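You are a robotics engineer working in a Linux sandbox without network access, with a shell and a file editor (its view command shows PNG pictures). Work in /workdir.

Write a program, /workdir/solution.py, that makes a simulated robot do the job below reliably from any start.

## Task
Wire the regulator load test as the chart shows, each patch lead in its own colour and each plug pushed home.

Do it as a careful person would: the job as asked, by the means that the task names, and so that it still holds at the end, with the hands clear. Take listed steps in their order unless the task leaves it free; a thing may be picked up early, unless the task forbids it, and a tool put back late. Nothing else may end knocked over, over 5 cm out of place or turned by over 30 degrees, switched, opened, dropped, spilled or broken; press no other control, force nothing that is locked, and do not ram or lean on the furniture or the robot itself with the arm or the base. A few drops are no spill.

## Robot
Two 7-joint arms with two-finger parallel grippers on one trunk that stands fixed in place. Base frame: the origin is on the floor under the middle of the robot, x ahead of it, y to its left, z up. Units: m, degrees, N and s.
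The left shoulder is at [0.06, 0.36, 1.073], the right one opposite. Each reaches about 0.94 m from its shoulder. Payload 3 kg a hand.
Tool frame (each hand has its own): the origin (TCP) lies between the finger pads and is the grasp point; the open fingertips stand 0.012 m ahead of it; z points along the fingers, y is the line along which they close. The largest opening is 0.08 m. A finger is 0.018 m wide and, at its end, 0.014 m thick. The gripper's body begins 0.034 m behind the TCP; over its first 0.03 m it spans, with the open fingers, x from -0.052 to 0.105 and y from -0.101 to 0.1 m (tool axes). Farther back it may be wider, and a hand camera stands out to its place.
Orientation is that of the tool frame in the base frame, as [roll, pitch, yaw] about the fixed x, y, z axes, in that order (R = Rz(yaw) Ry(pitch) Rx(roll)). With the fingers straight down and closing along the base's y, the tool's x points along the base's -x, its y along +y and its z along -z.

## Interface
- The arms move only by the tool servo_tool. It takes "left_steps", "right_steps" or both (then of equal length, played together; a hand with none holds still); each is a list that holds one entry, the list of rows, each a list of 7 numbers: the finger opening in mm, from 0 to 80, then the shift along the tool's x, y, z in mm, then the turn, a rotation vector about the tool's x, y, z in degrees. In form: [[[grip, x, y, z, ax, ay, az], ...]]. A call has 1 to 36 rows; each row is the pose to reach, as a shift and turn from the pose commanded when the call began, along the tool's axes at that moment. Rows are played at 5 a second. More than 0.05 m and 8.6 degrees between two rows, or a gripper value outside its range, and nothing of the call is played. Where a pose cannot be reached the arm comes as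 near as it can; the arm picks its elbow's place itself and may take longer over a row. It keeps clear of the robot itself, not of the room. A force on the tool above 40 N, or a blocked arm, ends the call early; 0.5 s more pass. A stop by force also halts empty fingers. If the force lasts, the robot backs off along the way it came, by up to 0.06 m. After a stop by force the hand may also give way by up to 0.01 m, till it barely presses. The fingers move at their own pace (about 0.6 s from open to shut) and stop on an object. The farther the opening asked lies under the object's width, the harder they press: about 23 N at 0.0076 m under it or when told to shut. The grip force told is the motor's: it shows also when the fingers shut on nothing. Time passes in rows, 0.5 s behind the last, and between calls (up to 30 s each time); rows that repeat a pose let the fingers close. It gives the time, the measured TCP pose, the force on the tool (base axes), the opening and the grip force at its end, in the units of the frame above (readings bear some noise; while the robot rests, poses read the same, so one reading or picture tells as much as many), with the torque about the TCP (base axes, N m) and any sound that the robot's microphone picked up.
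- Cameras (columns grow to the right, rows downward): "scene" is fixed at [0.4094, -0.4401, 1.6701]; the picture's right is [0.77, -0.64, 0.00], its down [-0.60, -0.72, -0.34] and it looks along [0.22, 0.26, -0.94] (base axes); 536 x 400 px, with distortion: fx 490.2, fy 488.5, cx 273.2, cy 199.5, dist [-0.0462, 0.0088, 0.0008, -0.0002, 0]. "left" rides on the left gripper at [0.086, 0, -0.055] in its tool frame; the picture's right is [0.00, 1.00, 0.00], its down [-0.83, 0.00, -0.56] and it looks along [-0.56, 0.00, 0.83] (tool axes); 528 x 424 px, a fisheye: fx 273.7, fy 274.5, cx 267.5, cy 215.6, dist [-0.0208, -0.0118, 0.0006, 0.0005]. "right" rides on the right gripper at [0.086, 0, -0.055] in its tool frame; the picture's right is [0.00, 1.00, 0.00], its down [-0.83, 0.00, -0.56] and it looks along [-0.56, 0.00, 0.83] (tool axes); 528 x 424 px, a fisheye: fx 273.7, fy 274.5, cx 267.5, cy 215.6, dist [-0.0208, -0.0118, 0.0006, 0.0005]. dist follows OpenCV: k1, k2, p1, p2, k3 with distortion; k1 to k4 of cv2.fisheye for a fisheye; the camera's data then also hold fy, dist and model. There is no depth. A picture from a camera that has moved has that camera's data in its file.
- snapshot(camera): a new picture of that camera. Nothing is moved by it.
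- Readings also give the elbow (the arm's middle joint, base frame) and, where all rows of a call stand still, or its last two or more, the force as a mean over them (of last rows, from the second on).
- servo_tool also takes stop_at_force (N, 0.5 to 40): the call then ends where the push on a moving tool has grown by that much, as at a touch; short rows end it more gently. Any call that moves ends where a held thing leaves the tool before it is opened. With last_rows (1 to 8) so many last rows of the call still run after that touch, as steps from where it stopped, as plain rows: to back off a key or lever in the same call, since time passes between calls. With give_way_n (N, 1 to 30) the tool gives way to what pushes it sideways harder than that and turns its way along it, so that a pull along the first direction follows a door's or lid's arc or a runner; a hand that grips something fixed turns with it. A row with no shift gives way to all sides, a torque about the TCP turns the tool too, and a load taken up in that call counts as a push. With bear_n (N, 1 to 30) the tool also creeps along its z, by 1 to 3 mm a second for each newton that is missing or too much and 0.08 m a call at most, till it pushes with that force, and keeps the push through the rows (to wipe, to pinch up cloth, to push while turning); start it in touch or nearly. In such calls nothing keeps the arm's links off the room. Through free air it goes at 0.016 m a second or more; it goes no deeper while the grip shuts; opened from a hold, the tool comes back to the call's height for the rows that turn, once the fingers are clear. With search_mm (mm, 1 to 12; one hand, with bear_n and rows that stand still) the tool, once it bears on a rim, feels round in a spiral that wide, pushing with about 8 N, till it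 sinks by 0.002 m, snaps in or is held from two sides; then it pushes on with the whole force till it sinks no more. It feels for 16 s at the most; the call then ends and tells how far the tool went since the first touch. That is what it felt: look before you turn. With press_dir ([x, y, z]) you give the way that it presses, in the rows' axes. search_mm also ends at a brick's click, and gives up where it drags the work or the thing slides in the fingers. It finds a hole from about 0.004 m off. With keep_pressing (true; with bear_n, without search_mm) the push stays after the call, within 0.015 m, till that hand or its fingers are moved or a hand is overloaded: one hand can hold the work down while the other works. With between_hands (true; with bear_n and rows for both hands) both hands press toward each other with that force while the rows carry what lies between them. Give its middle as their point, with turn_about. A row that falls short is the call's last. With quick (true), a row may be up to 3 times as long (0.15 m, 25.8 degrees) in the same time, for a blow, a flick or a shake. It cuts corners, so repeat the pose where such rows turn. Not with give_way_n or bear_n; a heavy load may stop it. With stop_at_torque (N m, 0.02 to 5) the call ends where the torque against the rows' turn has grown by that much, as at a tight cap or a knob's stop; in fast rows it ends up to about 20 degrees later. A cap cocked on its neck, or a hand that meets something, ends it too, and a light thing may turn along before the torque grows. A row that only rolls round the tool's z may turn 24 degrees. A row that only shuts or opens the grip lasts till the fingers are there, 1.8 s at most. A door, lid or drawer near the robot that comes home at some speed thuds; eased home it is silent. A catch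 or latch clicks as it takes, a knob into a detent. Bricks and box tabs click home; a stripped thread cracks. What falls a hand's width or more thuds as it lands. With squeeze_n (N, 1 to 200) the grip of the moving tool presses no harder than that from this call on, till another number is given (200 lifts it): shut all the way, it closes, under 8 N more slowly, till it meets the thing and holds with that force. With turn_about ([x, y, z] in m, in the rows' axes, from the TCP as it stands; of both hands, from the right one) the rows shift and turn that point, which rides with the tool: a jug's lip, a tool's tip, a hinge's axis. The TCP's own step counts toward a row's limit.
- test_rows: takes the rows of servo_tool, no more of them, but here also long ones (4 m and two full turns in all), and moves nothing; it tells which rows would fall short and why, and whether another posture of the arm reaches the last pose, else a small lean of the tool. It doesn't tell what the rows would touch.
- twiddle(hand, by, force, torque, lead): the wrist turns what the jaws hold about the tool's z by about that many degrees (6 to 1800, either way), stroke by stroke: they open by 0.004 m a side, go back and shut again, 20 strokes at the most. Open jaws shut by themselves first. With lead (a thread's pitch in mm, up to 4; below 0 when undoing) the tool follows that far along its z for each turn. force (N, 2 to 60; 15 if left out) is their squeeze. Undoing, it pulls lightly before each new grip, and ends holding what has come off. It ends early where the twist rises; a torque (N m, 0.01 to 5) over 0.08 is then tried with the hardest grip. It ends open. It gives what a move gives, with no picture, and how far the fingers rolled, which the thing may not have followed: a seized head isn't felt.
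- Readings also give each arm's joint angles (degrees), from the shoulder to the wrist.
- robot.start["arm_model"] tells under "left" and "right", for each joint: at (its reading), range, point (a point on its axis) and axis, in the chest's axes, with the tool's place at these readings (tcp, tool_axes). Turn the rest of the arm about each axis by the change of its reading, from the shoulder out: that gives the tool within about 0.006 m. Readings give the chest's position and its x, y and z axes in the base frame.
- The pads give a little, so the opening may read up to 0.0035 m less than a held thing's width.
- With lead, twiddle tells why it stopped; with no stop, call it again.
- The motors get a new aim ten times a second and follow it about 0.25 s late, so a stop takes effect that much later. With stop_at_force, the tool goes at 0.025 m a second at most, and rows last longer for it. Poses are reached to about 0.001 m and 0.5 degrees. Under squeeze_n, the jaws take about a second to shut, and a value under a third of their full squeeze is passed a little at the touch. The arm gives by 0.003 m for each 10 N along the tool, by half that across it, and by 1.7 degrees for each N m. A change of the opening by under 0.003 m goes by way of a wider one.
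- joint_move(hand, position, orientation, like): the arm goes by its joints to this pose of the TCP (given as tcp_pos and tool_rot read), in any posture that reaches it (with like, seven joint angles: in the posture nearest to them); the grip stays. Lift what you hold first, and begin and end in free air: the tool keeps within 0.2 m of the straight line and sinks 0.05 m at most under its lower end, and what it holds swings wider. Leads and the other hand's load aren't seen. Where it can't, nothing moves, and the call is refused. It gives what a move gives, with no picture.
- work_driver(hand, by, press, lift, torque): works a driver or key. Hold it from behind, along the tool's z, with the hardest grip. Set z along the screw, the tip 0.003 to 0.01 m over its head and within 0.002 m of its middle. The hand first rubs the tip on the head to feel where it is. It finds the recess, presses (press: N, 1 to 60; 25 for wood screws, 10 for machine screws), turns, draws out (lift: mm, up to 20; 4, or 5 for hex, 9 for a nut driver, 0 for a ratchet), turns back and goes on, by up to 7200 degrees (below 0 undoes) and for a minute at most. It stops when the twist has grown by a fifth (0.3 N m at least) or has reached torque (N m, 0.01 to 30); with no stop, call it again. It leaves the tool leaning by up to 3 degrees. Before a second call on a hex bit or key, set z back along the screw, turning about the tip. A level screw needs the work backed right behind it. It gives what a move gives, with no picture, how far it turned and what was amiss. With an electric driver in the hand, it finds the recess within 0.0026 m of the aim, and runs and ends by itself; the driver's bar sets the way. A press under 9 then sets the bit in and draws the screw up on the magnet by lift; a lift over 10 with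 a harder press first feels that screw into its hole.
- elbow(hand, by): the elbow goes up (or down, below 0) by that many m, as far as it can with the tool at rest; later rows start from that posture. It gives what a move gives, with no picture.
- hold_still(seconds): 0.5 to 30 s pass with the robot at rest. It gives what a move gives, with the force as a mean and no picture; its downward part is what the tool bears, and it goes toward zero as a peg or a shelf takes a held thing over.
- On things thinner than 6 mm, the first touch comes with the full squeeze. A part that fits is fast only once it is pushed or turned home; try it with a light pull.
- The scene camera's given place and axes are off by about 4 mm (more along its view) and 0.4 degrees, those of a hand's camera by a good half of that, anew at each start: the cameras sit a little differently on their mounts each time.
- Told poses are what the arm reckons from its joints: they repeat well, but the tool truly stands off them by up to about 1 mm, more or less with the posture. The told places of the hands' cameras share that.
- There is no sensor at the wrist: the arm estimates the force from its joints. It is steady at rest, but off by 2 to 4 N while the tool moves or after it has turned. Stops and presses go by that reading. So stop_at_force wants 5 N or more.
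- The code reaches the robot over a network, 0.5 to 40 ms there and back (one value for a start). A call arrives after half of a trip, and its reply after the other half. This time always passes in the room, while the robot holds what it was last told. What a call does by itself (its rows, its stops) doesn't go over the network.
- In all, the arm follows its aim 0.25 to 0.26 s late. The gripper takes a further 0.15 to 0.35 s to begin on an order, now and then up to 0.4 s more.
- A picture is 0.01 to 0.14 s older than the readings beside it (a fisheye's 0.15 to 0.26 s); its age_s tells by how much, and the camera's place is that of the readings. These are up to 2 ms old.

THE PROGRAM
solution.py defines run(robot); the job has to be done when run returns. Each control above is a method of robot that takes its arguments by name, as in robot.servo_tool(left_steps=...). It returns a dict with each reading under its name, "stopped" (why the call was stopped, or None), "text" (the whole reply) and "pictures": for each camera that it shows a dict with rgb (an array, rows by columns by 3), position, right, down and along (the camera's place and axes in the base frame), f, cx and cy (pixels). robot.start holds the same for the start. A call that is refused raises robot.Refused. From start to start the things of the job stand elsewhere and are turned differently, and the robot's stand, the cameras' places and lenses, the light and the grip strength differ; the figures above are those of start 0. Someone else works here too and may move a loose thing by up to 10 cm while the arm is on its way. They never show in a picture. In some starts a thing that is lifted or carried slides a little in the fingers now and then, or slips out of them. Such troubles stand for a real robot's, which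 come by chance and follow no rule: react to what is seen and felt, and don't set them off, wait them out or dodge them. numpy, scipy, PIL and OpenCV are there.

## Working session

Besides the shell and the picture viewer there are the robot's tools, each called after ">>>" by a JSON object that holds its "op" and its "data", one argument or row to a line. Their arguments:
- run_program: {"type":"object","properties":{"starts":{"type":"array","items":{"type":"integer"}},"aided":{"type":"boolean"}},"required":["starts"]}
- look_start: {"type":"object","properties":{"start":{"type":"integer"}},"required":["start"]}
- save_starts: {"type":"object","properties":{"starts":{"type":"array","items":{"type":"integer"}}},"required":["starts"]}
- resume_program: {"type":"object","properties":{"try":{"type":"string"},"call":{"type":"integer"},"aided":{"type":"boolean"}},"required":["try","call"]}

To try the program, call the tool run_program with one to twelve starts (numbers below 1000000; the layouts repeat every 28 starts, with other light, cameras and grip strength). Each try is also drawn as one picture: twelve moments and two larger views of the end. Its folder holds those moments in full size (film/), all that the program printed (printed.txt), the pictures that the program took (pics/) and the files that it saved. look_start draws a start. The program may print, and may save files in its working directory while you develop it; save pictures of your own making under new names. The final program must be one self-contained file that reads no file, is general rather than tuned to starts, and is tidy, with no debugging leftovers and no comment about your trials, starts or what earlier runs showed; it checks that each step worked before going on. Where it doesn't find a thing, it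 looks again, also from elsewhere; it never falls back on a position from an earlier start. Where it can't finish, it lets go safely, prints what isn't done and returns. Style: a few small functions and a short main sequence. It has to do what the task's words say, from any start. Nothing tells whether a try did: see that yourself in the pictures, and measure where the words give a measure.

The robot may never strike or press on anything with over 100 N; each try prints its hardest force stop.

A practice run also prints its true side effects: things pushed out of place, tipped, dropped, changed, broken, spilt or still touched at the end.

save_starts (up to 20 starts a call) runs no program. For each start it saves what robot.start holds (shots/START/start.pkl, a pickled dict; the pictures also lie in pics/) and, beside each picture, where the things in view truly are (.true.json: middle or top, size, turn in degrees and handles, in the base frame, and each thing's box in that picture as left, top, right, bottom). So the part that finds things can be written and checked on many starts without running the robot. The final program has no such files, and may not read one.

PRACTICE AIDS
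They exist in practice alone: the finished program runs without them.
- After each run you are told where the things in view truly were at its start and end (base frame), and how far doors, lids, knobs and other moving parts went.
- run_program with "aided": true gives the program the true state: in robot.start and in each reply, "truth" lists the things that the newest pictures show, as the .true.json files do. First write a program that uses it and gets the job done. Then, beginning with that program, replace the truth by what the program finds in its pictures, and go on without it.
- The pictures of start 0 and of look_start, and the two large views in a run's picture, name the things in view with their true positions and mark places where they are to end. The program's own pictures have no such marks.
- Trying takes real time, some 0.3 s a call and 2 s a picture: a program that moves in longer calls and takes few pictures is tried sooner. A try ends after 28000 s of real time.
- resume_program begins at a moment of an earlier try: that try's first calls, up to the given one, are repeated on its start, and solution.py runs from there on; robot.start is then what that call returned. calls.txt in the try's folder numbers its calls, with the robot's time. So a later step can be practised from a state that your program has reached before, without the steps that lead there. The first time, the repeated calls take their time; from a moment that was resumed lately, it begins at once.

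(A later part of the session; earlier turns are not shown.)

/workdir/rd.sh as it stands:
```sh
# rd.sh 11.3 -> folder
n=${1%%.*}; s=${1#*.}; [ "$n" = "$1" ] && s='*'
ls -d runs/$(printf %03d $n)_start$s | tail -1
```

```bash
cd /workdir && sed -n 820,1250p main.py; cat devtail.py; cat mk.sh
```

```text
        return grasp.cost + sum((-0.7 if other is planned else 1) * alike(grasp, other) for other in bench.tried)

    options = sorted(grasps(bench, colour, plug), key=cost)
    return next((grasp._replace(cost=cost(grasp)) for grasp in options[:4] + options[4::3]
                 if all(hand.reaches(grasp.pos + height * UP, grasp.rot) for height in (-0.005, 0.085))), None)


def look_closely(hand, bench, colour, plug, grasp):
    """Measures a plug from beside and from over its grasp; None if it is no longer there."""
    aside = grasp.rot[:, 1] * np.sign(grasp.rot[:, 1] @ (bench.world([-0.3, -0.1, TABLE]) - grasp.pos))
    over = grasp.pos + 0.085 * UP
    beside = [over + shift * way for way in (aside, bench.rot[:, 1]) for shift in (0.1, 0.07, 0.04)]
    beside = [pos for pos in beside if not bench.near_wall(pos + hand_points(4) @ grasp.rot.T)]
    hand.set_grip(4)
    go(hand, bench, next((pos for pos in beside if hand.reaches(pos, grasp.rot)), over), grasp.rot)
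    views = [hand.look()]
    go(hand, bench, grasp.pos + 0.07 * UP, grasp.rot)
    if hand.move(grasp.pos + 0.025 * UP, grasp.rot, grip=45, step=5, stop_at_force=10):
        raise Blocked
    views.append(hand.look())
    guess, (score, plug) = plug, fit_plug(views, colour, plug)
    print("  close", colour, round(score, 2), middle(plug).round(4), yaw_pitch(plug.axis).round(1))  # DEV
    if score < 0.44:
        bench.passed_over[colour].append(guess)
        return None
    yaw, pitch = yaw_pitch(plug.axis)
    if abs(pitch) < 4 and middle(plug)[2] < TABLE + RADIUS + 0.0015:
        sight = middle(plug) - views[1].pos
        plug = lying(np.r_[views[1].pos + sight * (TABLE + RADIUS - views[1].pos[2]) / sight[2], yaw, 0])
    return plug


def close_on(hand, plug, grasp):
    """Lowers the fingers round a plug and shuts them, once more and lower if they miss it."""
    if hand.move(grasp.pos + 0.016 * UP, grasp.rot, grip=grasp.gap, step=4, stop_at_force=12):
        return False
    for pos in (grasp.pos, grasp.pos - 0.004 * UP):
        touch = pos[2] - finger_drop(grasp.rot) < TABLE + 0.001
        stopped = hand.move(pos - 0.004 * touch * UP, grasp.rot, step=3, stop_at_force=8)
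        if stopped and hand.pos[2] > pos[2] + 0.001:
            hand.move(pos, grasp.rot, step=1, stop_at_force=14)
        if hand.pos[2] > grasp.pos[2] + 0.004:
            break
        hand.set_grip(0)
        if hand.holds():
            gauge = hand.pos[2] - finger_drop(hand.rot) - TABLE
            hand.held = in_tool(plug, hand.pos - gauge * UP * bool(touch and stopped and gauge < 0.001), hand.rot)
            return True
        hand.set_grip(grasp.gap)
        if touch:
            break
    return False


def pick(hand, bench, colour, plug, grasp):
    """Takes a plug; tells whether it is now held ready for plugging in."""
    for _ in range(2):
        print("  grasp cost %.2f" % grasp.cost, grasp.pos.round(4), "gap", round(grasp.gap), "lean", round(lean(in_tool(plug, grasp.pos, grasp.rot))), "tilt", round(np.degrees(np.arcsin(grasp.rot[2, 0]))))  # DEV
        bench.tried.append(planned := grasp)
        hand.rise(grasp.pos[2] + 0.085)
        plug = look_closely(hand, bench, colour, plug, planned)
        grasp = plug and best_grasp(hand, bench, colour, plug, planned)
        if grasp is None:
            return False
        if alike(grasp, planned):
            break
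    else:
        hand.rise(grasp.pos[2] + 0.07)
        go(hand, bench, grasp.pos + 0.07 * UP, grasp.rot)
    print("  grasp cost %.2f" % grasp.cost, grasp.pos.round(4), "gap", round(grasp.gap), "lean", round(lean(in_tool(plug, grasp.pos, grasp.rot))), "tilt", round(np.degrees(np.arcsin(grasp.rot[2, 0]))))  # DEV
    if not close_on(hand, plug, grasp):
        return False
    bench.tried.pop()
    square = plug.axis[2] == 0 and abs(lean(hand.held) - LEAN) < 2 and abs(plug.axis @ hand.rot[:, 1]) < 0.1
    return square or lean_over(hand, bench, colour, plug)


def clear_places(bench, colour, plug):
    """Places on the table where the hand can lean over a plug, best first."""
    anchors = [bench.socket(name) for name in CHART[colour] if name in bench.plugged]
    obstacles, own = cv2.dilate(bench.obstacles(), disc(0.01)), bench.clutter[colour]
    own[own < TABLE + 0.01] = 0
    clutter = cv2.dilate(bench.clutter_round(colour, plug), disc(0.012))
    spots = bench.world(lattice(np.arange(FRONT_EDGE + 0.05, -0.1, 0.012), np.arange(-0.25, 0.3, 0.012),
                                TABLE + RADIUS).reshape(-1, 3))
    bearing, places = np.degrees(np.arctan2(*(spots - SHOULDER).T[1::-1])), []
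    for yaw in bench.yaw + np.array([0, -15, 15, -30, 30, -45, 45]):
        axis, rot = direction(yaw, 0), attitude(yaw, 90 - LEAN)
        pos = grasp_place(Plug(spots + MIDDLE * axis, axis), rot)
        points = pos[:, None] + hand_points(14) @ rot.T
        bed = spots[:, None] + np.arange(-0.04, 0.03, 0.002)[:, None] * axis - RADIUS * UP
        cost = (np.log1p(crowding(bench, clutter, points) + crowding(bench, clutter, bed)) / 50
                + np.linalg.norm(spots - middle(plug), axis=1) / 2 + np.abs(yaw - bearing) / 1000)
        fits = in_reach(pos, rot) & np.all(points[..., 2] > bench.lookup(obstacles, points), 1)
        for anchor in anchors:
            lead = (spots - 0.025 * axis - anchor)[:, :2]
            fits &= np.linalg.norm(lead, axis=1) < 0.19
            cost += 0.1 * (1 - unit(lead) @ axis[:2])
        places += [(c, Plug(spot + MIDDLE * axis, axis)) for c, spot in zip(cost[fits], spots[fits])]
    return [place for _, place in sorted(places, key=lambda item: item[0])]


def laying_pose(held, place):
    """The pose that lays the held plug on a place, as flat as the hand can."""
    yaw, angle = yaw_pitch(place.axis)[0], lean(held)
    if angle < -20:
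        rot = attitude(min(yaw + 180, 170), np.clip(-90 - angle, -25, 90 - LEAN))
    else:
        rot = attitude(yaw, np.clip(90 - angle, -25, 90 - LEAN))
    plug = Plug(rot @ held.tip, rot @ held.axis)
    pos = middle(place) - middle(plug)
    pos[2] = TABLE + 0.0005 + max(-lowest(plug), finger_drop(rot))
    return pos, rot


def set_on_table(hand, bench, colour, origin):
    """Brings the held plug down on a clear place near its origin."""
    hand.rise(bench.headroom(hand.pos, min(hand.pos[2] + 0.04, 0.87)))
    poses = [laying_pose(hand.held, place) for place in clear_places(bench, colour, origin)[:200:8] + [origin]]
    pos, rot = next(((pos, rot) for pos, rot in poses if hand.reaches(pos - 0.005 * UP, rot)), poses[-1])
    print("  lay", pos.round(3), Rotation.from_matrix(rot).as_euler("xyz", degrees=True).round())  # DEV
    over = np.r_[pos[:2], max(hand.pos[2], pos[2] + 0.03)]
    go(hand, bench, over, hand.rot if hand.reaches(over, hand.rot) else rot)
    go(hand, bench, pos + 0.025 * UP, rot)
    hand.feel(pos, rot)


def lean_over(hand, bench, colour, origin):
    """Holds the plug lightly on the table while the hand leans over its lead; tells whether it could.

    A plug that is held the wrong way round is only laid there.
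    """
    set_on_table(hand, bench, colour, origin)
    held = hand.held
    if lean(held) < 0 or not hand.holds():
        hand.let_go()
        return False
    yaw = yaw_pitch(hand.rot @ held.axis)[0]
    rot = attitude(yaw, 90 - LEAN)
    spot = (hand.pos + hand.rot @ middle(held))[:2]
    pos = grasp_place(lying(np.r_[spot, TABLE + RADIUS, yaw, 0]), rot)
    hand.squeeze(3)
    hand.move(pos, rot, step=1)
    hand.move(pos - 0.004 * UP, rot, step=2, stop_at_force=8)
    hand.squeeze(200)
    needed = np.interp(lean(held), (LEAN, 70, 90, 120), (0.0086, 0.0117, 0.012, 0.015))
    raised = max(needed - held.tip @ np.cross(held.axis, [0, 1, 0]), 0) + max(hand.pos[2] - pos[2] - 0.001, 0)
    plug = lying(np.r_[spot, TABLE + RADIUS + raised, yaw, -np.degrees(np.arctan(raised / 0.014))])
    hand.held = in_tool(plug, hand.pos, hand.rot)
    return hand.holds()


# ---------------------------------------------------------------- plugging in

def over_socket(bench, name, held, height, before=0.0):
    """The pose that holds the plug upright, its tip this far over and before a socket."""
    rot = attitude(bench.yaw, -min(lean(held), LEAN + 1))
    return bench.socket(name) + bench.rot @ [-before, 0, height] - rot @ held.tip, rot


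def peck(hand, bench, name, before):
    """Lowers the pin gently, this far before the socket; tells how deep it got."""
    if hand.depth() > -0.002:
        hand.move(hand.pos + (hand.depth() + 0.004) * UP, step=5)
    for height in (0.005, 0.003):
        hand.move(*over_socket(bench, name, hand.held, height, before), step=5)
    hand.tare = hand.force
    hand.move(hand.pos - 0.011 * UP, step=2, stop_at_force=7)
    return hand.depth()


def find_hole(hand, bench, name):
    """Pecks along the line on which a plug can swing in the fingers, and feels round where it dips."""
    depths = {}
    for before in np.array([0, -1, 1, -2, 2, -3, -4, 3, -5, -6]) * 0.0022:
        depths[before] = peck(hand, bench, name, before)
        deepest = max(depths, key=depths.get)
        on_panel = [depth for depth in depths.values() if depth > depths[deepest] - 0.0025]
        if depths[deepest] > min(0.0025, min(on_panel) + 0.0009):
            break
    else:
        deepest = -0.002
    print("  pecks", [round(float(d) * 1000, 1) for d in depths.values()])  # DEV
    if deepest != before:
        peck(hand, bench, name, deepest)
    if hand.depth() < 0.005:
        hand.press(6, 4)
        print("  searched", round(hand.depth() * 1000, 1))  # DEV
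    return 0.0022 < hand.depth() < 0.0135 or "snap" in hand.heard


def straighten(hand, bench, name):
    """Stands a plug upright whose tip is in the socket, letting it swing in a light grip."""
    held, axis = hand.held, -UP @ hand.rot
    upright = Plug(held.tip + (held.tip - PINCH) @ held.axis * (axis - held.axis), axis)
    shift = (bench.socket(name) - hand.pos - hand.rot @ upright.tip) @ bench.rot[:, 0]
    if abs(shift) > 0.003:
        print("  straighten", round(shift * 1000, 1))  # DEV
        hand.held = upright
        hand.squeeze(5)
        hand.move(hand.pos + shift * bench.rot[:, 0] - max(0.006 - hand.depth(), 0) * UP, step=0.5)
        hand.squeeze(200)


def push(hand):
    """Pushes the plug to its socket's bottom, yielding sideways lest it jam; tells whether it is home."""
    for _ in range(16):
        *side, down = hand.force - hand.tare
        if hand.depth() > PIN + 0.005 or down > (16 if "snap" in hand.heard else 21) and np.hypot(*side) < 2.5:
            break
        hand.nudge(np.r_[np.clip(side, -8, 8) * 0.13, -np.clip((25 - down) / 5, 0, 2.5)])
    print("  pushed", _, round(hand.depth() * 1000, 1), (hand.force - hand.tare).round(1), hand.heard.split())  # DEV
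    home = "snap" in hand.heard and hand.depth() > PIN - 0.0017
    hand.nudge(-1000 * hand.shortfall)
    return home


def regrip(hand, bench, name, sunk):
    """Takes a full hold of a plug that stands this deep in its socket; tells whether it is there."""
    held = hold(LEAN - 8, 0.005, 0.002)
    pos, rot = over_socket(bench, name, held, -sunk)
    hand.let_go()
    if np.linalg.norm(pos - hand.pos) > 0.03:
        go(hand, bench, *station(hand, bench, -0.13, SOCKETS[name], 0.88, -15))
        hand.travel(pos - 0.04 * rot[:, 2], rot)
    for _ in range(2):
        hand.feel(pos, rot)
    hand.tare, hand.held = hand.force, held
    hand.set_grip(0)
    return hand.holds()


def leave(hand):
    """Lets go of a plug in its socket and backs off along the fingers, where no lead can hook them."""
    hand.let_go()
    hand.feel(hand.pos - 0.05 * hand.rot[:, 2])
    hand.look()  # DEV


def carry(hand, bench, colour, strip):
    """Lifts the held plug. A free lead is drawn clear of the others and let down on that strip of the table."""
    hand.rise(0.82)
    x, y, _ = np.clip(bench.local(hand.pos), [-0.2, -0.25, 0], [-0.12, 0.25, 0])
    free = len(bench.vacant(colour)) == 2
    for stop in [(-0.24, y, 1.12), (-0.24, strip, 1.12), (-0.19, strip, 0.92)] if free else [(x, y, 0.85)]:
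        if hand.holds():
            go(hand, bench, *station(hand, bench, *stop, 10))


def well_held(hand, colour):
    """Checks the plug's place in the fingers by a picture; tells whether it can be plugged in so."""
    score, held = fit_held(hand.look(masked=False), colour, hand)
    if score > 0.33:
        hand.held = held
    return score > 0.33 and abs(lean(held) - LEAN) < 20 and held.tip @ held.axis > 0.026


def plug_in(hand, bench, colour, name):
    """Carries the held plug to its socket and seats it; if that fails, it stays in the hand.

    It comes in from one side, so that its lead doesn't trail over the socket.
    """
    strip = bench.clear_strip(colour, name)
    carry(hand, bench, colour, strip)
    for side in np.sign(strip - SOCKETS[name]) * np.array([0.05 * (len(bench.vacant(colour)) - 1), -0.05]):
        if not hand.holds():
            return
        go(hand, bench, *station(hand, bench, -0.13, SOCKETS[name] + side, 0.857, -15))
        hand.travel(*over_socket(bench, name, hand.held, 0.018))
        if not (hand.holds() and well_held(hand, colour)):
            return
        hand.heard = ""
        if find_hole(hand, bench, name):
            straighten(hand, bench, name)
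            if push(hand) or regrip(hand, bench, name, min(hand.depth(), 0.012)) and push(hand):
                bench.plugged.add(name)
                return leave(hand)
        hand.move(hand.pos + (hand.depth() + 0.018) * UP, step=5)


def inspect(hand, bench):
    """Looks along the sockets, strikes off plugs that have come out and pushes home those that stand out.

    Tells whether all was in order.
    """
    hand.heard, in_order = "", True
    views = [look_from(hand, bench, -0.15, y, 0.86, -25) for y in np.linspace(-0.2, 0.2, 5)]
    for colour, name in [(colour, name) for colour in CHART for name in CHART[colour] if name in bench.plugged]:
        out = seating(views, colour, bench.socket(name))
        if out is None:
            in_order = False
            bench.plugged.remove(name)
        elif out > bench.tolerance[name]:
            in_order = False
            if regrip(hand, bench, name, PIN - out):
                push(hand)
                bench.tolerance[name] = np.clip(PIN - hand.depth() + 0.001, 0.002, 0.005)
            leave(hand)
            get_clear(hand, bench)
    return in_order


# ---------------------------------------------------------------- the job

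def socket_for(bench, colour, plug, plugs):
    """The left plug of a lead goes to its left socket, so that the lead isn't twisted."""
    vacant = bench.vacant(colour)
    left = np.cross(sum(p.axis for p in plugs), UP)
    return vacant[0] if all(middle(plug) @ left >= middle(p) @ left for p in plugs) else vacant[-1]


def choose(hand, bench, colour):
    """The loose plug of a lead that is easiest to take, its grasp and its socket; None if there is none."""
    for plugs in seek(hand, bench, colour):
        options = [(plug, grasp, socket_for(bench, colour, plug, plugs))
                   for plug in plugs if (grasp := best_grasp(hand, bench, colour, plug))]
        print(colour, "ranked", [(bench.local(middle(p)).round(3).tolist(), yaw_pitch(p.axis).round().tolist()) for p in plugs])  # DEV
        if options:
            return min(options, key=lambda option: option[1].cost + 2 * abs(SOCKETS[option[2]]))
    return None


def advance(hand, bench, colour):
    """Takes one loose plug of a lead and plugs it in, or lays it better."""
    if choice := choose(hand, bench, colour):
        plug, grasp, name = choice
        bench.last_seen[colour] = middle(plug)
        if pick(hand, bench, colour, plug, grasp):
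            bench.last_seen[colour] = bench.socket(name)
            plug_in(hand, bench, colour, name)
    else:
        start_over(hand, bench, colour)


def start_over(hand, bench, colour):
    """Draws a lead's one seated plug and plugs it in afresh, which lays the other end in the open."""
    for name in bench.plugged.intersection(CHART[colour]):
        there = regrip(hand, bench, name, PIN)
        bench.plugged.remove(name)
        if there:
            hand.move(hand.pos + 0.035 * UP, step=2)
            plug_in(hand, bench, colour, name)


def tidy_up(hand, bench, colour):
    """Leaves the hand clear of the leads and empty."""
    get_clear(hand, bench)
    if hand.held and hand.gap > 0.001:
        set_on_table(hand, bench, colour, lying(np.r_[hand.pos[:2], TABLE + RADIUS, bench.yaw, 0]))
    hand.let_go()
    get_clear(hand, bench)


def wire(hand, bench):
    """Works through the leads; one that keeps failing waits till the others have had their turn."""
    tries = Counter()
    while todo := [colour for colour in CHART if bench.vacant(colour) and tries[colour] < 12]:
        colour = min(todo, key=lambda lead: tries[lead] // 7)
        tries[colour] += 1
        before = len(bench.plugged)  # DEV
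        for step in (start_over if tries[colour] == 6 else advance, tidy_up):
            with suppress(Blocked):
                step(hand, bench, colour)
        print("==", colour, sorted(bench.plugged), len(bench.plugged) > before)  # DEV


def run(robot):
    Hand(robot, "left").move(np.array([0.38, 0.5, 1.1]), attitude(0, 0))
    hand = Hand(robot, "right")
    bench = survey(robot, hand)
    if bench is None:
        print("Not done: the test rig wasn't found.")
        return
    for _ in range(3):
        wire(hand, bench)
        with suppress(Blocked):
            if inspect(hand, bench):
                break
    with suppress(Blocked):
        go(hand, bench, *station(hand, bench, -0.2, 0, 0.95, -15))
    for colour in CHART:
        for name in bench.vacant(colour):
            print(f"Not done: the {colour} lead isn't plugged into {name}.")


# ---- development logging
import builtins, pickle, time as _time, traceback
_LOG = []
_OUT = open("log.txt", "w")
def print(*a):
    builtins.print(*a, file=_OUT, flush=True)
    if str(a[0]).startswith(("Not done", "SUM")): builtins.print(*a)
class _Proxy:
    def __init__(s, robot):
        s.r = robot; s.start = robot.start; s.Refused = robot.Refused; s.n = 0; s.last = robot.start; s.truth = []
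    def __getattr__(s, name):
        def call(**kw):
            if s.last["time_s"] > 2400 and name != "snapshot": raise TimeoutError
            try: r = getattr(s.r, name)(**kw); s.n += 1
            except s.Refused as e:
                print("  REFUSED", name, str(e)[:200]); raise
            if "right_tcp_pos" in r:
                s.last = r
                o = {k: v for k, v in kw.items() if "steps" not in k and k not in ("press_dir", "hand", "position", "orientation", "like")}
                print("    #%d t%.0f" % (s.n, r["time_s"]), name[:5], r["right_tcp_pos"], r["right_tool_rot"], "F", r["right_contact_force"], "gap", r["right_finger_gap"], "q", [round(x) for x in r["right_joint angles"]], o or "", r.get("heard", ""), (r["stopped"] or "")[:90 if "limit" not in (r["stopped"] or "") else 400], [l for l in r["text"].split("\n") if "short" in l] or "")
            elif name == "snapshot":
                p = r["pictures"][kw["camera"]]
                s.truth = [t for t in r.get("truth", []) if "plug" in t["name"]]
                _LOG.append(dict(n=s.n, pic={k: v for k, v in p.items() if k != "rgb"}, truth=r.get("truth"), pos=s.last["right_tcp_pos"], rot=s.last["right_tool_rot"], gap=s.last["right_finger_gap"]))
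                print("    #%d snap %d" % (s.n, len(_LOG) - 1))
            elif "short" in r["text"]:
                print("    #%d" % s.n, r["text"][:170])
            return r
        return call
def _near(colour, c):
    T = [t for t in _P.truth if t["name"].startswith(colour)]
    return min(T, key=lambda t: np.linalg.norm(np.array(t["centre"]) - c)) if T else None
def _report(tag, colour, plug):
    c = plug.tip - 0.027 * plug.axis; t = _near(colour, c)
    if t: print("  TRUE", tag, colour, "err", ((c - t["centre"]) * 1000).round(1), "pitch %.1f true %d" % (yaw_pitch(plug.axis)[1], 90 - t["tilt"]), "yaw %.1f true %.0f" % (yaw_pitch(plug.axis)[0], t["yaw"] + 90))
_fit_held, _look_closely, _run, _survey = fit_held, look_closely, run, survey
def fit_held(view, colour, hand):
    out = _fit_held(view, colour, hand)
    _LOG[-1].update(held=tuple(hand.held), colour=colour)
    for tag, h in (("prior", hand.held), ("held", out[1])):
        _report(tag, colour, Plug(hand.pos + hand.rot @ h.tip, hand.rot @ h.axis))
    return out
class Blocked(Exception):
    def __init__(s): print("  BLOCKED", [f.name for f in traceback.extract_stack()[-5:-1]])
def look_closely(hand, bench, colour, plug, grasp):
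    out = _look_closely(hand, bench, colour, plug, grasp)
    _LOG[-1].update(close=tuple(plug), colour=colour)
    _report("far", colour, plug)
    if out: _report("close", colour, out)
    return out
_META = {}
def survey(robot, hand):
    out = _survey(robot, hand)
    _META.update(mount=hand.mount, bench=(*out.origin[:2], out.yaw))
    return out
def run(robot):
    global _P
    _P = _Proxy(robot); t0 = _time.process_time()
    try: _run(_P)
    except Exception: print("SUM crash", traceback.format_exc())
    _P.snapshot(camera="right")
    print("SUM z", sorted(t["centre"][2] for t in _P.truth if t["centre"][2] != 0.799), len(_P.truth))
    _P.snapshot(camera="scene")
    print("SUM cpu %.0f calls %d pics %d" % (_time.process_time() - t0, _P.n, len(_LOG)), " ".join(l.split()[1][:3] + ("+" if "True" in l else "-") for l in open("log.txt") if l.startswith("==")))
    pickle.dump((_META, _LOG), open("log.pkl", "wb"))
cat main.py devtail.py > solution.py
```

```bash
cd /workdir && ls runs | tail -15; cat at.py | head -50; cat mm.py; cat rl.py; cat ed.py; cat seg.sh
```

```text
021_start4
021_start6
021_start7
022_start10
022_start14
022_start18
022_start19
022_start20
022_start21
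022_start22
022_start23
022_start24
022_start25
022_start26
022_start27
"""at.py RUN [all|a-b] : one line per (failed) attempt."""
import sys,re,os
def attempts(run):
    d=os.popen('sh rd.sh %s'%run).read().strip(); out=[]; cur=[]; snap=0; s0=0
    def nums(l): return re.findall(r'-?\d+\.?\d*(?:e-?\d+)?',l)
    for l in open(d+'/log.txt'):
        l=l.rstrip(); w=l.split()
        if not w: continue
        if l.startswith('    #'):
            if w[1]=='snap': snap=int(w[2])
            else:
                if 'pop' in w: cur.append('POP')
                if 'thud' in l: cur.append('THUD')
                if 'stopped' in l and not re.search('as much as was asked|search_mm',l): cur.append('STOP'+w[0]+':'+l.split('hand):')[-1][:28].strip().replace(' ','_'))
            continue
        if w[0]=='==':
            out.append((w[-1]=='True',f'[{s0}-{snap}] {w[1][:3]} '+' '.join(cur))); cur=[]; s0=snap+1
        elif 'ranked' in w:
            m=re.findall(r'\(\[(.*?)\], \[(.*?)\]\)',l)
            cur.append('R'+''.join('(%s;%s)'%(','.join(str(round(float(x)*1000)) for x in a.split(',')),','.join(str(round(float(x))) for x in b.split(','))) for a,b in m))
        elif w[0]=='grasp': cur.append('G%s/g%s/l%s/t%s'%(w[2][:-1],w[-5],w[-3],w[-1]))
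        elif w[0]=='close': cur.append('C'+w[2][1:])
        elif w[0]=='TRUE' and w[1] in('close','held'):
            n=nums(l); cur.append('e(%s;p%d/%s)'%(','.join(str(round(float(x))) for x in n[:3]),round(float(n[3])),n[4]))
        elif w[0]=='lay': cur.append('lay')
        elif w[0]=='held':
            n=nums(l); cur.append('H%s(%s)/%s(%s)'%(n[0][1:4],n[1],n[5][1:4],n[8]))
        elif w[0]=='pecks': cur.append('pk'+','.join(nums(l)))
        elif w[0] in('searched','straighten'): cur.append(w[0][:3]+w[1])
        elif w[0]=='pushed': n=nums(l); cur.append('push%s:%s:%s%s'%(n[0],n[1],round(float(n[4])),'S'*('snap' in l)))
        elif w[0]=='BLOCKED': cur.append('BLOCKED:'+'>'.join(re.findall(r"'(\w+)'",l)[-3:]))
        elif w[0]=='seating': cur.append('%s:%s/%s/%s'%(w[1][:3],w[2][1:],w[3][:3],w[4]))
        elif w[0] not in('cand','TRUE','calib','SUM'): cur.append(re.sub(r'np.float64|\s+','',l)[:40])
    out.append((False,f'[{s0}-{snap}] end '+' '.join(cur)))
    return out
if __name__=='__main__':
  for run in sys.argv[1].split(','):
    print('---',run); prev=None
    for k,(ok,t) in enumerate(attempts(run)):
        a=sys.argv[2] if len(sys.argv)>2 else ''
        if '-' in a:
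            x,y=map(int,a.split('-')); show=x<=k<=y
        else: show=a=='all' or not ok or re.search('POP|THUD|STOP|CAUGHT|BLOCKED',t)
        if show: print(k,'+' if ok else '-',t[:int(os.environ.get('W',330))])
"""mm.py RUN:k,RUN:k,... cols scale"""
import sys
from rl import *
R={}; ims=[]; lab=[]
for a in sys.argv[1].split(','):
    if ':' in a: run,k=a.split(':')
    else: k=a
    r=R.setdefault(run,Run(run)); im=r.img(int(k)); ims.append(im if 'scene' in r.files[int(k)] else im[::-1,::-1].copy()); lab.append(run+':'+k)
mont(ims,'v/a.png',int(sys.argv[2]) if len(sys.argv)>2 else 3,float(sys.argv[3]) if len(sys.argv)>3 else 0.8,lab)
"""Loads a run's log and pictures."""
import glob, pickle, json, cv2, numpy as np, os
import main as M
from mont import mont
def pic(f):
    p=json.load(open(f.replace('.png','.json'))); p={k:(np.array(v) if isinstance(v,list) else v) for k,v in p.items()}; p['rgb']=cv2.imread(f)[...,::-1].copy(); return p
class Run:
    def __init__(s,prefix):
        s.d=os.popen('sh rd.sh %s'%prefix).read().strip()
        s.meta,s.log=pickle.load(open(s.d+'/log.pkl','rb'))
        s.files=sorted([f for f in glob.glob(s.d+'/pics/*.png') if not os.path.basename(f).startswith('000')],key=lambda f:int(os.path.basename(f).split('_')[0]))
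        s.files=s.files[-len(s.log):]
    def pic(s,k):
        p=dict(s.log[k]['pic']); p['rgb']=cv2.imread(s.files[k])[...,::-1].copy(); return p
    def pose(s,k): return np.array(s.log[k]['pos']),M.turn('xyz',s.log[k]['rot'])
    def view(s,k):
        v=M.View(s.pic(k),s.meta['mount'][:6]); p,R=s.pose(k)
        for part in M.parts_in_view(s.log[k]['gap']*1000): v.hide(p+part@R.T)
        return v
    def img(s,k): return cv2.imread(s.files[k])
    def bench(s): return M.Bench(*s.meta['bench'][:3])
if __name__=='__main__':
    import sys
    r=Run(sys.argv[1]); ks=[]
    for a in sys.argv[2].split(','):
        if '-' in a[1:]: x,y=a.split('-'); ks+=list(range(int(x),min(int(y)+1,len(r.log))))
        else: ks.append(int(a))
    cols=int(sys.argv[3]) if len(sys.argv)>3 else 3; sc=float(sys.argv[4]) if len(sys.argv)>4 else 0.85
    mont([r.img(k) if 'scene' in r.files[k] else r.img(k)[::-1,::-1].copy() for k in ks],'v/a.png',cols,sc,ks); print(r.d,len(r.log),len(r.files))
"""Small editing helpers for main.py."""
class Ed:
    def __init__(s,f='main.py'): s.f=f; s.s=open(f).read()
    def rep(s,a,b,n=1):
        assert s.s.count(a)>=1,a
        if n==1: assert s.s.count(a)==1,(a,s.s.count(a))
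        s.s=s.s.replace(a,b)
    def between(s,a,b,new):
        i=s.s.index(a); j=s.s.index(b,i) if b else len(s.s)
        s.s=s.s[:i]+new+s.s[j:]
    def save(s): open(s.f,'w').write(s.s)
# seg.sh RUN snapA snapB
d=$(sh rd.sh $1)
awk -v a=$2 -v b=$3 '/ snap [0-9]/{s=$3} s>=a && s<b {print}' $d/log.txt | sed 's/np.float64//g; s/\(\.[0-9][0-9][0-9][0-9]\)[0-9]*/\1/g; s/,//g; s/  */ /g' | cut -c1-${4:-210}
```

```bash
cd /workdir && for s in 22 23 25 26 27 20; do d=$(ls -d runs/022_*_$s runs/022_*$s 2>/dev/null | head -1); echo "== $d"; grep -E "pushed|seating|^==|pecks" $d/log.txt | cut -c1-150; done 2>&1 | head -220
```

```text
== runs/022_start22
  pecks [6.0]
  pushed 8 14.8 [-0.7 -1.7 18.5] ['snap']
== black ['SUPPLY -'] True
  pecks [0.2, 0.5, 0.5, 1.3]
  pushed 7 21.8 [-0.1  3.5 13.6] ['snap']
== black ['IN -', 'SUPPLY -'] True
  pecks [1.5, 6.7]
  pushed 9 15.5 [-0.1 -0.5 19.5] ['snap']
== red ['IN -', 'SUPPLY +', 'SUPPLY -'] True
  pecks [-0.4, -0.5, -0.5, 5.1]
  pushed 10 15.5 [ 0.3 -2.2 20.1] ['snap']
== red ['IN -', 'METER A', 'SUPPLY +', 'SUPPLY -'] True
  pecks [1.0, 0.5, -0.7]
  pushed 10 15.2 [-0.3 -0.6 21.6] ['snap']
== yellow ['IN +', 'IN -', 'METER A', 'SUPPLY +', 'SUPPLY -'] True
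  pecks [-0.5, -0.3, 0.2, -0.4, 7.1]
  pushed 13 15.7 [ 0.7 -0.9 23.1] ['snap']
== yellow ['IN +', 'IN -', 'METER A', 'METER COM', 'SUPPLY +', 'SUPPLY -'] True
  pecks [6.4]
  pushed 9 14.8 [-1.4  0.5 20.2] ['snap']
== green ['IN +', 'IN -', 'LOAD +', 'METER A', 'METER COM', 'SUPPLY +', 'SUPPLY -'] True
  pecks [7.1]
  pushed 8 15.3 [-0.8 -2.  20.7] ['snap']
== green ['IN +', 'IN -', 'LOAD +', 'METER A', 'METER COM', 'OUT +', 'SUPPLY +', 'SUPPLY -'] True
  pecks [5.1]
  pushed 8 15.4 [-2.1 -1.1 19.3] ['snap']
== blue ['IN +', 'IN -', 'LOAD +', 'METER A', 'METER COM', 'OUT +', 'OUT -', 'SUPPLY +', 'SUPPLY -'] True
  pecks [0.8, -0.5]
  pushed 8 9.8 [-0.5 -0.7 22. ] []
  pushed 8 13.4 [-1.4  0.3 20.9] ['snap']
  pecks [6.7]
  pushed 7 15.2 [-1.4  0.5 17.8] ['snap']
== blue ['IN +', 'IN -', 'LOAD +', 'LOAD -', 'METER A', 'METER COM', 'OUT +', 'OUT -', 'SUPPLY +', 'SUPPLY -'] True
  seating black 0.66 - -2.0
  seating black 0.82 - 0.0
  seating red 0.61 - 0.8
  seating red 0.7 - -0.6
  seating yellow 0.63 - 1.8
  seating yellow 0.72 - 1.2
  seating green 0.66 - 0.4
  seating green 0.69 - 0.2
  seating blue 0.66 - 0.8
  seating blue 0.63 - -0.2
== runs/022_start23
  pecks [1.4, 0.9, -0.4]
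  pushed 11 15.5 [-1.   0.9 23.7] ['snap']
== black ['IN -'] True
  pecks [7.3]
  pushed 7 15.6 [-1.2 -0.9 18.7] ['snap']
== black ['IN -', 'SUPPLY -'] True
  pecks [2.0, 1.1, -0.1]
  pushed 6 15.8 [-1.  -1.2 16.8] ['snap']
== red ['IN -', 'SUPPLY +', 'SUPPLY -'] True
  pecks [7.3]
  pushed 9 15.3 [-0.2 -0.9 21.2] ['snap']
== red ['IN -', 'METER A', 'SUPPLY +', 'SUPPLY -'] True
  pecks [7.0]
  pushed 10 15.6 [-2.2 -0.7 21.6] ['snap']
== yellow ['IN +', 'IN -', 'METER A', 'SUPPLY +', 'SUPPLY -'] True
  pecks [1.2, 5.4]
  pushed 10 15.7 [ 0.1 -1.4 21.3] ['snap']
== yellow ['IN +', 'IN -', 'METER A', 'METER COM', 'SUPPLY +', 'SUPPLY -'] True
  pecks [0.4, 7.0]
  pushed 7 15.4 [-1.1 -0.8 17.9] ['snap']
== green ['IN +', 'IN -', 'METER A', 'METER COM', 'OUT +', 'SUPPLY +', 'SUPPLY -'] True
  pecks [-0.6, 5.4]
  pushed 8 15.1 [-1.2  0.2 18.9] ['snap']
== green ['IN +', 'IN -', 'LOAD +', 'METER A', 'METER COM', 'OUT +', 'SUPPLY +', 'SUPPLY -'] True
  pecks [7.8]
  pushed 8 14.3 [-0.8 -1.8 20.2] ['snap']
== blue ['IN +', 'IN -', 'LOAD +', 'METER A', 'METER COM', 'OUT +', 'OUT -', 'SUPPLY +', 'SUPPLY -'] True
  pecks [-0.5, 4.2]
  pushed 9 15.3 [-1.1 -0.1 21. ] ['snap']
== blue ['IN +', 'IN -', 'LOAD +', 'LOAD -', 'METER A', 'METER COM', 'OUT +', 'OUT -', 'SUPPLY +', 'SUPPLY -'] True
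  seating black 0.78 - -0.4
  seating black 0.83 - 0.4
  seating red 0.62 - 0.8
  seating red 0.75 - 0.2
  seating yellow 0.63 - 1.6
  seating yellow 0.69 - 1.4
  seating green 0.65 - -0.4
  seating green 0.72 - 0.2
  seating blue 0.75 - 3.8
  pushed 9 13.6 [-0.2 -0.1 22.7] []
  seating blue 0.63 - 0.8
  seating black 0.78 - 0.4
  seating black 0.83 - 0.6
  seating red 0.62 - 0.4
  seating red 0.75 - 0.2
  seating yellow 0.63 - 1.2
  seating yellow 0.68 - 0.8
  seating green 0.64 - -1.8
  seating green 0.72 - 0.2
  seating blue 0.75 - 3.2
  seating blue 0.63 - 0.6
== runs/022_start25
  pecks [6.6]
  pushed 11 16.3 [-0.2 -0.5 23.3] ['snap']
== black ['IN -'] True
  pecks [6.8]
  pushed 8 15.5 [-2.  -1.4 20.6] ['snap']
== black ['IN -', 'SUPPLY -'] True
  pecks [-0.4, 5.9]
  pushed 7 15.6 [-1.8 -0.6 16.1] ['snap']
== red ['IN -', 'SUPPLY +', 'SUPPLY -'] True
  pecks [-0.1, 6.2]
  pushed 8 15.7 [-1.6 -1.9 19.2] ['snap']
== red ['IN -', 'METER A', 'SUPPLY +', 'SUPPLY -'] True
  pecks [2.3, 0.3]
  pushed 11 16.2 [-0.4 -0.3 23. ] ['snap']
== yellow ['IN +', 'IN -', 'METER A', 'SUPPLY +', 'SUPPLY -'] True
  pecks [2.3, 2.4, 2.3, 2.1, 2.2, 2.3, 5.3]
  pushed 11 15.8 [-1.6 -1.4 22.5] []
  pushed 7 12.7 [-1.7 -1.6 22.1] []
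  pecks [5.4]
  pushed 9 14.6 [-1.  -1.8 19.4] ['snap']
== yellow ['IN +', 'IN -', 'METER A', 'METER COM', 'SUPPLY +', 'SUPPLY -'] True
== green ['IN +', 'IN -', 'METER A', 'METER COM', 'SUPPLY +', 'SUPPLY -'] False
  pecks [5.4]
  pushed 9 15.7 [-1.3  0.9 20.7] ['snap']
== green ['IN +', 'IN -', 'LOAD +', 'METER A', 'METER COM', 'SUPPLY +', 'SUPPLY -'] True
  pecks [7.7]
  pushed 8 16.2 [-1.1 -0.4 19. ] ['snap']
== green ['IN +', 'IN -', 'LOAD +', 'METER A', 'METER COM', 'OUT +', 'SUPPLY +', 'SUPPLY -'] True
  pecks [7.3]
  pushed 9 15.8 [-1.5 -0.6 21.2] ['snap']
== blue ['IN +', 'IN -', 'LOAD +', 'METER A', 'METER COM', 'OUT +', 'OUT -', 'SUPPLY +', 'SUPPLY -'] True
  pecks [0.2, 5.2]
  pushed 8 16.1 [-1.8  0.3 16.5] ['snap']
== blue ['IN +', 'IN -', 'LOAD +', 'LOAD -', 'METER A', 'METER COM', 'OUT +', 'OUT -', 'SUPPLY +', 'SUPPLY -'] True
  seating black 0.72 - -1.2
  seating black 0.8 - -1.0
  seating red 0.61 - 0.4
  seating red 0.68 - 0.0
  seating yellow 0.6 - 3.2
  pushed 8 13.4 [-1.3 -1.9 22.9] []
  seating yellow 0.7 - 1.0
  seating green 0.63 - 0.0
  seating green 0.67 - -0.6
  seating blue 0.72 - -0.8
  seating blue 0.61 - -0.4
  seating black 0.72 - -1.0
  seating black 0.8 - -1.0
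  seating red 0.61 - 0.0
  seating red 0.7 - -0.8
  seating yellow 0.61 - 3.6
  seating yellow 0.7 - 0.8
  seating green 0.64 - 0.0
  seating green 0.67 - -0.8
  seating blue 0.73 - -0.6
  seating blue 0.62 - -0.2
== runs/022_start26
  pecks [6.9]
  pushed 6 16.1 [-2.2  0.4 17.3] ['snap']
== black ['IN -'] True
  pecks [6.0]
  pushed 8 15.7 [-0.9  0.1 17.2] ['snap']
== black ['IN -', 'SUPPLY -'] True
  pecks [6.7]
  pushed 10 15.9 [-2.2 -0.8 22.7] ['snap']
== red ['IN -', 'SUPPLY +', 'SUPPLY -'] True
  pecks [1.4, 1.6, 0.2]
  pushed 6 15.1 [ 0.  -1.9 20.3] ['snap']
== red ['IN -', 'METER A', 'SUPPLY +', 'SUPPLY -'] True
  pecks [5.5]
  pushed 8 16.2 [-1.6 -1.2 20.8] ['snap']
== yellow ['IN +', 'IN -', 'METER A', 'SUPPLY +', 'SUPPLY -'] True
  pecks [0.5, 1.3, 0.8, 3.7]
  pushed 8 16.8 [-1.8 -1.6 17.5] ['snap']
== yellow ['IN +', 'IN -', 'METER A', 'METER COM', 'SUPPLY +', 'SUPPLY -'] True
== green ['IN +', 'IN -', 'METER A', 'METER COM', 'SUPPLY +', 'SUPPLY -'] False
== green ['IN +', 'IN -', 'METER A', 'METER COM', 'SUPPLY +', 'SUPPLY -'] False
== green ['IN +', 'IN -', 'METER A', 'METER COM', 'SUPPLY +', 'SUPPLY -'] False
  pecks [6.8]
  pushed 7 16.3 [ 0.2  1.7 17.6] ['snap']
== green ['IN +', 'IN -', 'METER A', 'METER COM', 'OUT +', 'SUPPLY +', 'SUPPLY -'] True
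  pecks [7.2]
  pushed 6 15.9 [-0.8 -0.6 16.8] ['snap']
== green ['IN +', 'IN -', 'LOAD +', 'METER A', 'METER COM', 'OUT +', 'SUPPLY +', 'SUPPLY -'] True
  pecks [0.4, 1.6]
  pushed 10 16.3 [-0.4 -0.5 22.4] ['snap']
== blue ['IN +', 'IN -', 'LOAD +', 'METER A', 'METER COM', 'OUT +', 'OUT -', 'SUPPLY +', 'SUPPLY -'] True
  pecks [0.0, 2.4]
  pushed 6 15.7 [-2.  -0.1 16.1] ['snap']
== blue ['IN +', 'IN -', 'LOAD +', 'LOAD -', 'METER A', 'METER COM', 'OUT +', 'OUT -', 'SUPPLY +', 'SUPPLY -'] True
  seating black 0.78 - -0.4
  seating black 0.79 - -1.0
  seating red 0.61 - 0.4
  seating red 0.65 - 0.4
  seating yellow 0.64 - 0.2
  seating yellow 0.6 - -0.8
  seating green 0.65 - -2.0
  seating green 0.68 - -0.4
  seating blue 0.71 - -0.6
  seating blue 0.61 - -0.2
== runs/022_start27
  pecks [5.4]
  pushed 7 14.9 [-1.2  0.  19. ] ['snap']
== black ['IN -'] True
  pecks [1.5, -0.4]
  pushed 8 15.4 [-0.7 -0.4 22.2] ['snap']
== black ['IN -', 'SUPPLY -'] True
  pecks [7.1]
  pushed 9 16.5 [-0.7 -2.1 21.7] ['snap']
== red ['IN -', 'METER A', 'SUPPLY -'] True
  pecks [5.5]
  pushed 8 15.8 [-2.  -0.1 18.3] ['snap']
== red ['IN -', 'METER A', 'SUPPLY +', 'SUPPLY -'] True
  pecks [6.5]
  pushed 11 15.4 [-1.2 -1.5 22. ] ['snap']
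== yellow ['IN +', 'IN -', 'METER A', 'SUPPLY +', 'SUPPLY -'] True
  pecks [7.0]
  pushed 11 15.5 [ 1.1 -1.  21.6] ['snap']
== yellow ['IN +', 'IN -', 'METER A', 'METER COM', 'SUPPLY +', 'SUPPLY -'] True
  pecks [6.3]
  pushed 8 15.4 [-1.  -1.2 17. ] ['snap']
== green ['IN +', 'IN -', 'METER A', 'METER COM', 'OUT +', 'SUPPLY +', 'SUPPLY -'] True
  pecks [1.4, -0.6]
  pushed 9 15.5 [-0.9 -0.5 20.7] ['snap']
```

```bash
cd /workdir && W=260 python3 at.py 22.23,22.25,22.22,22.20 all | grep -E "^---|^(5|6|7|8|9|10|11) "; cat t13.py
```

```text
--- 22.23
5 + [37-42] yel R(-128,-118,756;19,-1) G0.4/g22/l61/t30 C.77 e(0,-1,0;p0/0) G-0.2/g22/l50/t40 lay H.57(-0.3)/.51(-1.5) e(1,-1,0;p88/86) pk1.2,5.4 str-3.1 push10:15.7:21S
6 + [43-48] gre R(-177,172,756;-51,-1)(-226,111,755;-32,0) G0.0/g22/l41/t50 C.78 e(-1,-2,0;p0/0) G-0.7/g22/l40/t50 H.57(-0.1)/.50(6.8) e(0,-1,1;p90/87) pk0.4,7.0 push7:15.4:18S
7 + [49-54] gre R(-134,13,756;-40,0) G0.4/g22/l60/t30 C.77 e(1,-2,0;p0/0) G-0.5/g22/l50/t40 lay H.58(1.2)/.51(-0.5) e(0,0,1;p88/85) pk-0.6,5.4 str-3.9 push8:15.1:19S
8 + [55-60] blu R(-82,-221,756;20,-1)(-85,-164,756;-1,-3) G0.6/g22/l73/t20 C.74 e(-1,-2,0;p0/0) G0.1/g22/l80/t10 lay H.58(1.5)/.54(-7.3) e(-1,-1,0;p88/90) pk7.8 push8:14.3:20S
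9 + [61-66] blu R(-73,-105,760;32,16) G0.8/g22/l84/t-10 C.81 e(0,-1,0;p16/16) G0.1/g22/l84/t-10 lay H.61(0.4)/.55(-3.4) e(1,-1,1;p86/79) pk-0.5,4.2 sea8.3 push9:15.3:21S
10 - [67-79] end bla:.78/-/-0.4 bla:.83/-/0.4 red:.62/-/0.8 red:.75/-/0.2 yel:.63/-/1.6 yel:.69/-/1.4 gre:.65/-/-0.4 gre:.72/-/0.2 blu:.75/-/3.8 push9:13.6:23 blu:.63/-/0.8 bla:.78/-/0.4 bla:.83/-/0.6 red:.62/-/0.4 red:.75/-/0.2 yel:.63/-/1.2 yel:.68/-/0.8 gre:.64/
--- 22.25
5 + [37-43] yel R(-124,24,759;25,6) G4.2/g45/l92/t-10 C.79 e(1,2,0;p7/7) G3.7/g45/l80/t0 lay H.52(8.6)/.52(8.4) e(5,2,-1;p79/66) pk2.3,2.4,2.3,2.1,2.2,2.3,5.3 str-17.8 push11:15.8:22 push7:12.7:22 H.58(1.2)/.58(6.5) e(0,1,0;p90/90) pk5.4 push9:14.6:19S
6 - [44-47] gre R(-140,-47,755;174,0)(-115,-25,756;170,-1) G4.5/g22/l-60/t-30 C.66 e(-1,1,0;p0/0) G3.7/g18/l-60/t-30 lay STOP#476:the_arm_was_blocked_(forear BLOCKED:set_on_table>go>go_straight STOP#477:the_arm_was_blocked_(forear lay
7 + [48-53] gre R(-175,-45,756;-1,-1)(-141,0,756;-39,-1) G0.0/g22/l41/t50 C.77 e(0,1,1;p-4/0) G-0.6/g22/l44/t50 lay H.52(0.4)/.46(2.7) e(0,2,1;p90/89) pk5.4 push9:15.7:21S
8 + [54-59] gre R(-169,-138,760;23,15) G0.0/g22/l45/t30 C.77 e(0,2,0;p16/16) G-0.6/g22/l44/t30 lay H.55(1.1)/.49(2.9) e(0,2,0;p90/90) pk7.7 push8:16.2:19S
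9 + [60-65] blu R(-163,-226,756;-33,0)(-138,-190,757;-36,2) G0.3/g22/l58/t30 C.76 e(0,1,0;p0/0) G-0.3/g22/l60/t30 lay H.60(0.8)/.54(2.3) e(0,2,0;p90/90) pk7.3 push9:15.8:21S
10 + [66-71] blu R(-144,-212,756;42,1) G0.3/g22/l59/t30 C.78 e(1,2,0;p0/0) G-0.4/g22/l50/t40 lay H.59(2.4)/.52(-1.2) e(1,2,1;p88/85) pk0.2,5.2 str-3.5 push8:16.1:16S
11 - [72-84] end bla:.72/-/-1.2 bla:.8/-/-1.0 red:.61/-/0.4 red:.68/-/0.0 yel:.6/-/3.2 push8:13.4:23 yel:.7/-/1.0 gre:.63/-/0.0 gre:.67/-/-0.6 blu:.72/-/-0.8 blu:.61/-/-0.4 bla:.72/-/-1.0 bla:.8/-/-1.0 red:.61/-/0.0 red:.7/-/-0.8 yel:.61/-/3.6 yel:.7/-/0.8 gre:.64/
--- 22.22
5 + [37-42] yel R(-151,94,760;-39,15) G0.1/g22/l45/t30 C.77 e(1,1,0;p17/15) G-0.6/g22/l43/t30 lay H.47(-0.1)/.42(-0.0) e(-3,1,0;p90/87) pk-0.5,-0.3,0.2,-0.4,7.1 str3.8 push13:15.7:23S
6 + [43-48] gre R(-157,146,758;126,-7)(-182,146,757;87,-4) G0.8/g22/l47/t50 C.77 e(0,2,-1;p0/3) G0.0/g22/l40/t50 H.52(-0.7)/.46(-1.0) e(1,2,1;p90/88) pk6.4 push9:14.8:20S
7 + [49-54] gre R(-126,-130,756;-8,-1) G0.2/g22/l51/t40 C.78 e(1,1,0;p0/0) G-0.5/g22/l50/t40 lay H.54(1.0)/.48(-3.1) e(0,1,0;p88/88) pk7.1 push8:15.3:21S
8 + [55-60] blu R(-78,-226,756;0,-1)(-79,-182,756;0,1) G0.7/g22/l79/t10 C.76 e(0,0,0;p0/0) G0.1/g22/l80/t10 lay H.58(2.3)/.52(8.1) e(0,1,1;p86/83) pk5.1 str-3.7 push8:15.4:19S
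9 + [61-67] blu R(-33,-80,776;7,58) G0.8/g22/l42/t-10 C.74 e(-1,0,3;p56/53) G-0.6/g22/l44/t-10 lay H.61(2.2)/.54(-1.8) e(1,1,0;p90/85) pk0.8,-0.5 sea7.0 push8:9.8:22 push8:13.4:21S POP H.59(1.8)/.58(5.6) e(0,1,1;p90/90) pk6.7 push7:15.2:18S
10 - [68-74] end bla:.66/-/-2.0 bla:.82/-/0.0 red:.61/-/0.8 red:.7/-/-0.6 yel:.63/-/1.8 yel:.72/-/1.2 gre:.66/-/0.4 gre:.69/-/0.2 blu:.66/-/0.8 blu:.63/-/-0.2
--- 22.20
5 + [37-42] yel R(-40,33,772;-8,47) G0.2/g22/l53/t-10 C.72 e(0,2,0;p41/46) G-0.3/g22/l59/t-10 lay H.43(1.8)/.38(3.1) e(1,1,0;p90/90) pk6.7 push9:15.9:20S
6 + [43-48] gre R(-223,144,756;-2,0)(-221,101,756;3,0) G0.0/g22/l40/t50 C.75 e(2,1,0;p0/0) G-0.7/g22/l40/t50 H.47(0.6)/.42(2.4) e(0,1,1;p90/89) pk7.0 push12:15.8:23S
7 + [49-54] gre R(-113,12,759;-59,15) G0.3/g22/l55/t20 C.76 e(1,0,0;p14/15) G-0.3/g22/l56/t20 lay H.39(-1.6)/.32(0.1) e(1,0,0;p90/89) pk1.1,-0.7 push9:15.2:19S
8 + [55-60] blu R(-120,-274,756;20,0)(-135,-233,756;20,0) G0.8/g22/l70/t20 C.75 e(1,2,0;p0/0) G0.1/g22/l70/t20 lay H.52(3.7)/.45(11.3) e(0,1,0;p90/89) pk0.6,-0.8 push9:15.4:21S
9 + [61-66] blu R(-144,-120,757;2,3) G0.1/g22/l47/t40 C.78 e(1,1,-1;p0/4) G-0.5/g22/l50/t40 lay H.49(0.9)/.42(-2.6) e(0,0,0;p88/87) pk6.8 push8:15.9:17S
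10 - [67-79] end bla:.75/-/-1.2 bla:.77/-/-1.4 red:.6/-/-1.0 red:.56/-/-2.0 yel:.62/-/0.0 yel:.68/-/0.0 gre:.6/-/3.8 push8:15.0:22 gre:.64/-/0.4 blu:.67/-/-0.6 blu:.6/-/0.8 bla:.75/-/-0.8 bla:.76/-/-1.0 red:.59/-/-0.8 red:.58/-/-2.0 yel:.63/-/0.2 yel:.69/-/0.4 gre:
"""Visual seating check against truth."""
import sys,numpy as np, main as M, pickle,os
from main import *
from rl import Run
col={n:c for c,e in CHART.items() for n in e}
cases=[]
for a in sys.argv[1].split(','):
    r=Run(a); b=r.bench()
    ks=[k for k,l in enumerate(r.log[:-2]) if abs(l['pos'][2]-0.86)<0.003 and abs(l['rot'][1]-25)<1 and l['gap']>0.07]
    for k in ks:
        if all(k+j in ks for j in range(5)) and r.log[k]['pos'][1]<r.log[k+4]['pos'][1]-0.35:
            V=[r.view(k+j) for j in range(5)]
            for n in SOCKETS:
                z=[t['centre'][2] for j in range(5) for t in r.log[k+j]['truth'] if t['name']==col[n]+' patch plug' and np.linalg.norm(b.socket(n)[:2]-t['centre'][:2])<0.005]
                cases.append((a,k,n,V,b.socket(n),round((z[0]-0.799)*1000) if z else None))
def seat(views,colour,socket,shape):
    out=np.arange(-0.002,0.012,0.0002); tot=0
    tips=lattice(0.0,np.arange(-0.003,0.0031,0.0005),out-PIN).reshape(-1,3)
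    plugs=Plug(socket+tips,np.tile(-UP,(len(tips),1)))
    views=sorted(views,key=lambda view: np.linalg.norm(view.pos-socket))[:2]
    sc=np.mean([sharpness(v,colour,plugs,shape).reshape(-1,len(out)).max(0) for v in views],0)
    return sc.max(),out[sc.argmax()]*1000
top=[[s,r,0,0.85,-0.5] for s,r in ((42.5,5.7),(43.5,5.0),(44.5,4.3),(45.5,3.6))]
side=[[s,6.0,0,1,0] for s in (20,30,39)]+[[48,2.9,0,1,0]]
bot=[[16,1.5,5.8,0,1],[16,3.2,5,0,1],[16,4.6,3.8,0,1]]
for tag,shape in (('cur',SEATED),('top',np.array(top+side)),('both',np.array(top+side+bot))):
    print(tag); R={}
    for a,k,n,V,s,z in cases: R.setdefault(n,[]).append((z,*seat(V,col[n],s,shape)))
    for n,L in R.items():
        A=np.array([(s,o) for z,s,o in L if z==0])
        print('  %-9s'%n,len(A),'home',np.percentile(A[:,1],[0,50,100]).round(1),'minscore %.2f'%A[:,0].min(),'out',[(z,round(float(o),1)) for z,s,o in L if z and z>1],'none',[round(float(s),2) for z,s,o in L if z is None])
```

```bash
cd /workdir && python3 mm.py 22.23:54,55,59,60,22.25:37,41,42,43,22.20:47,48,53,54 4 0.85
```

```text
(no output)
```

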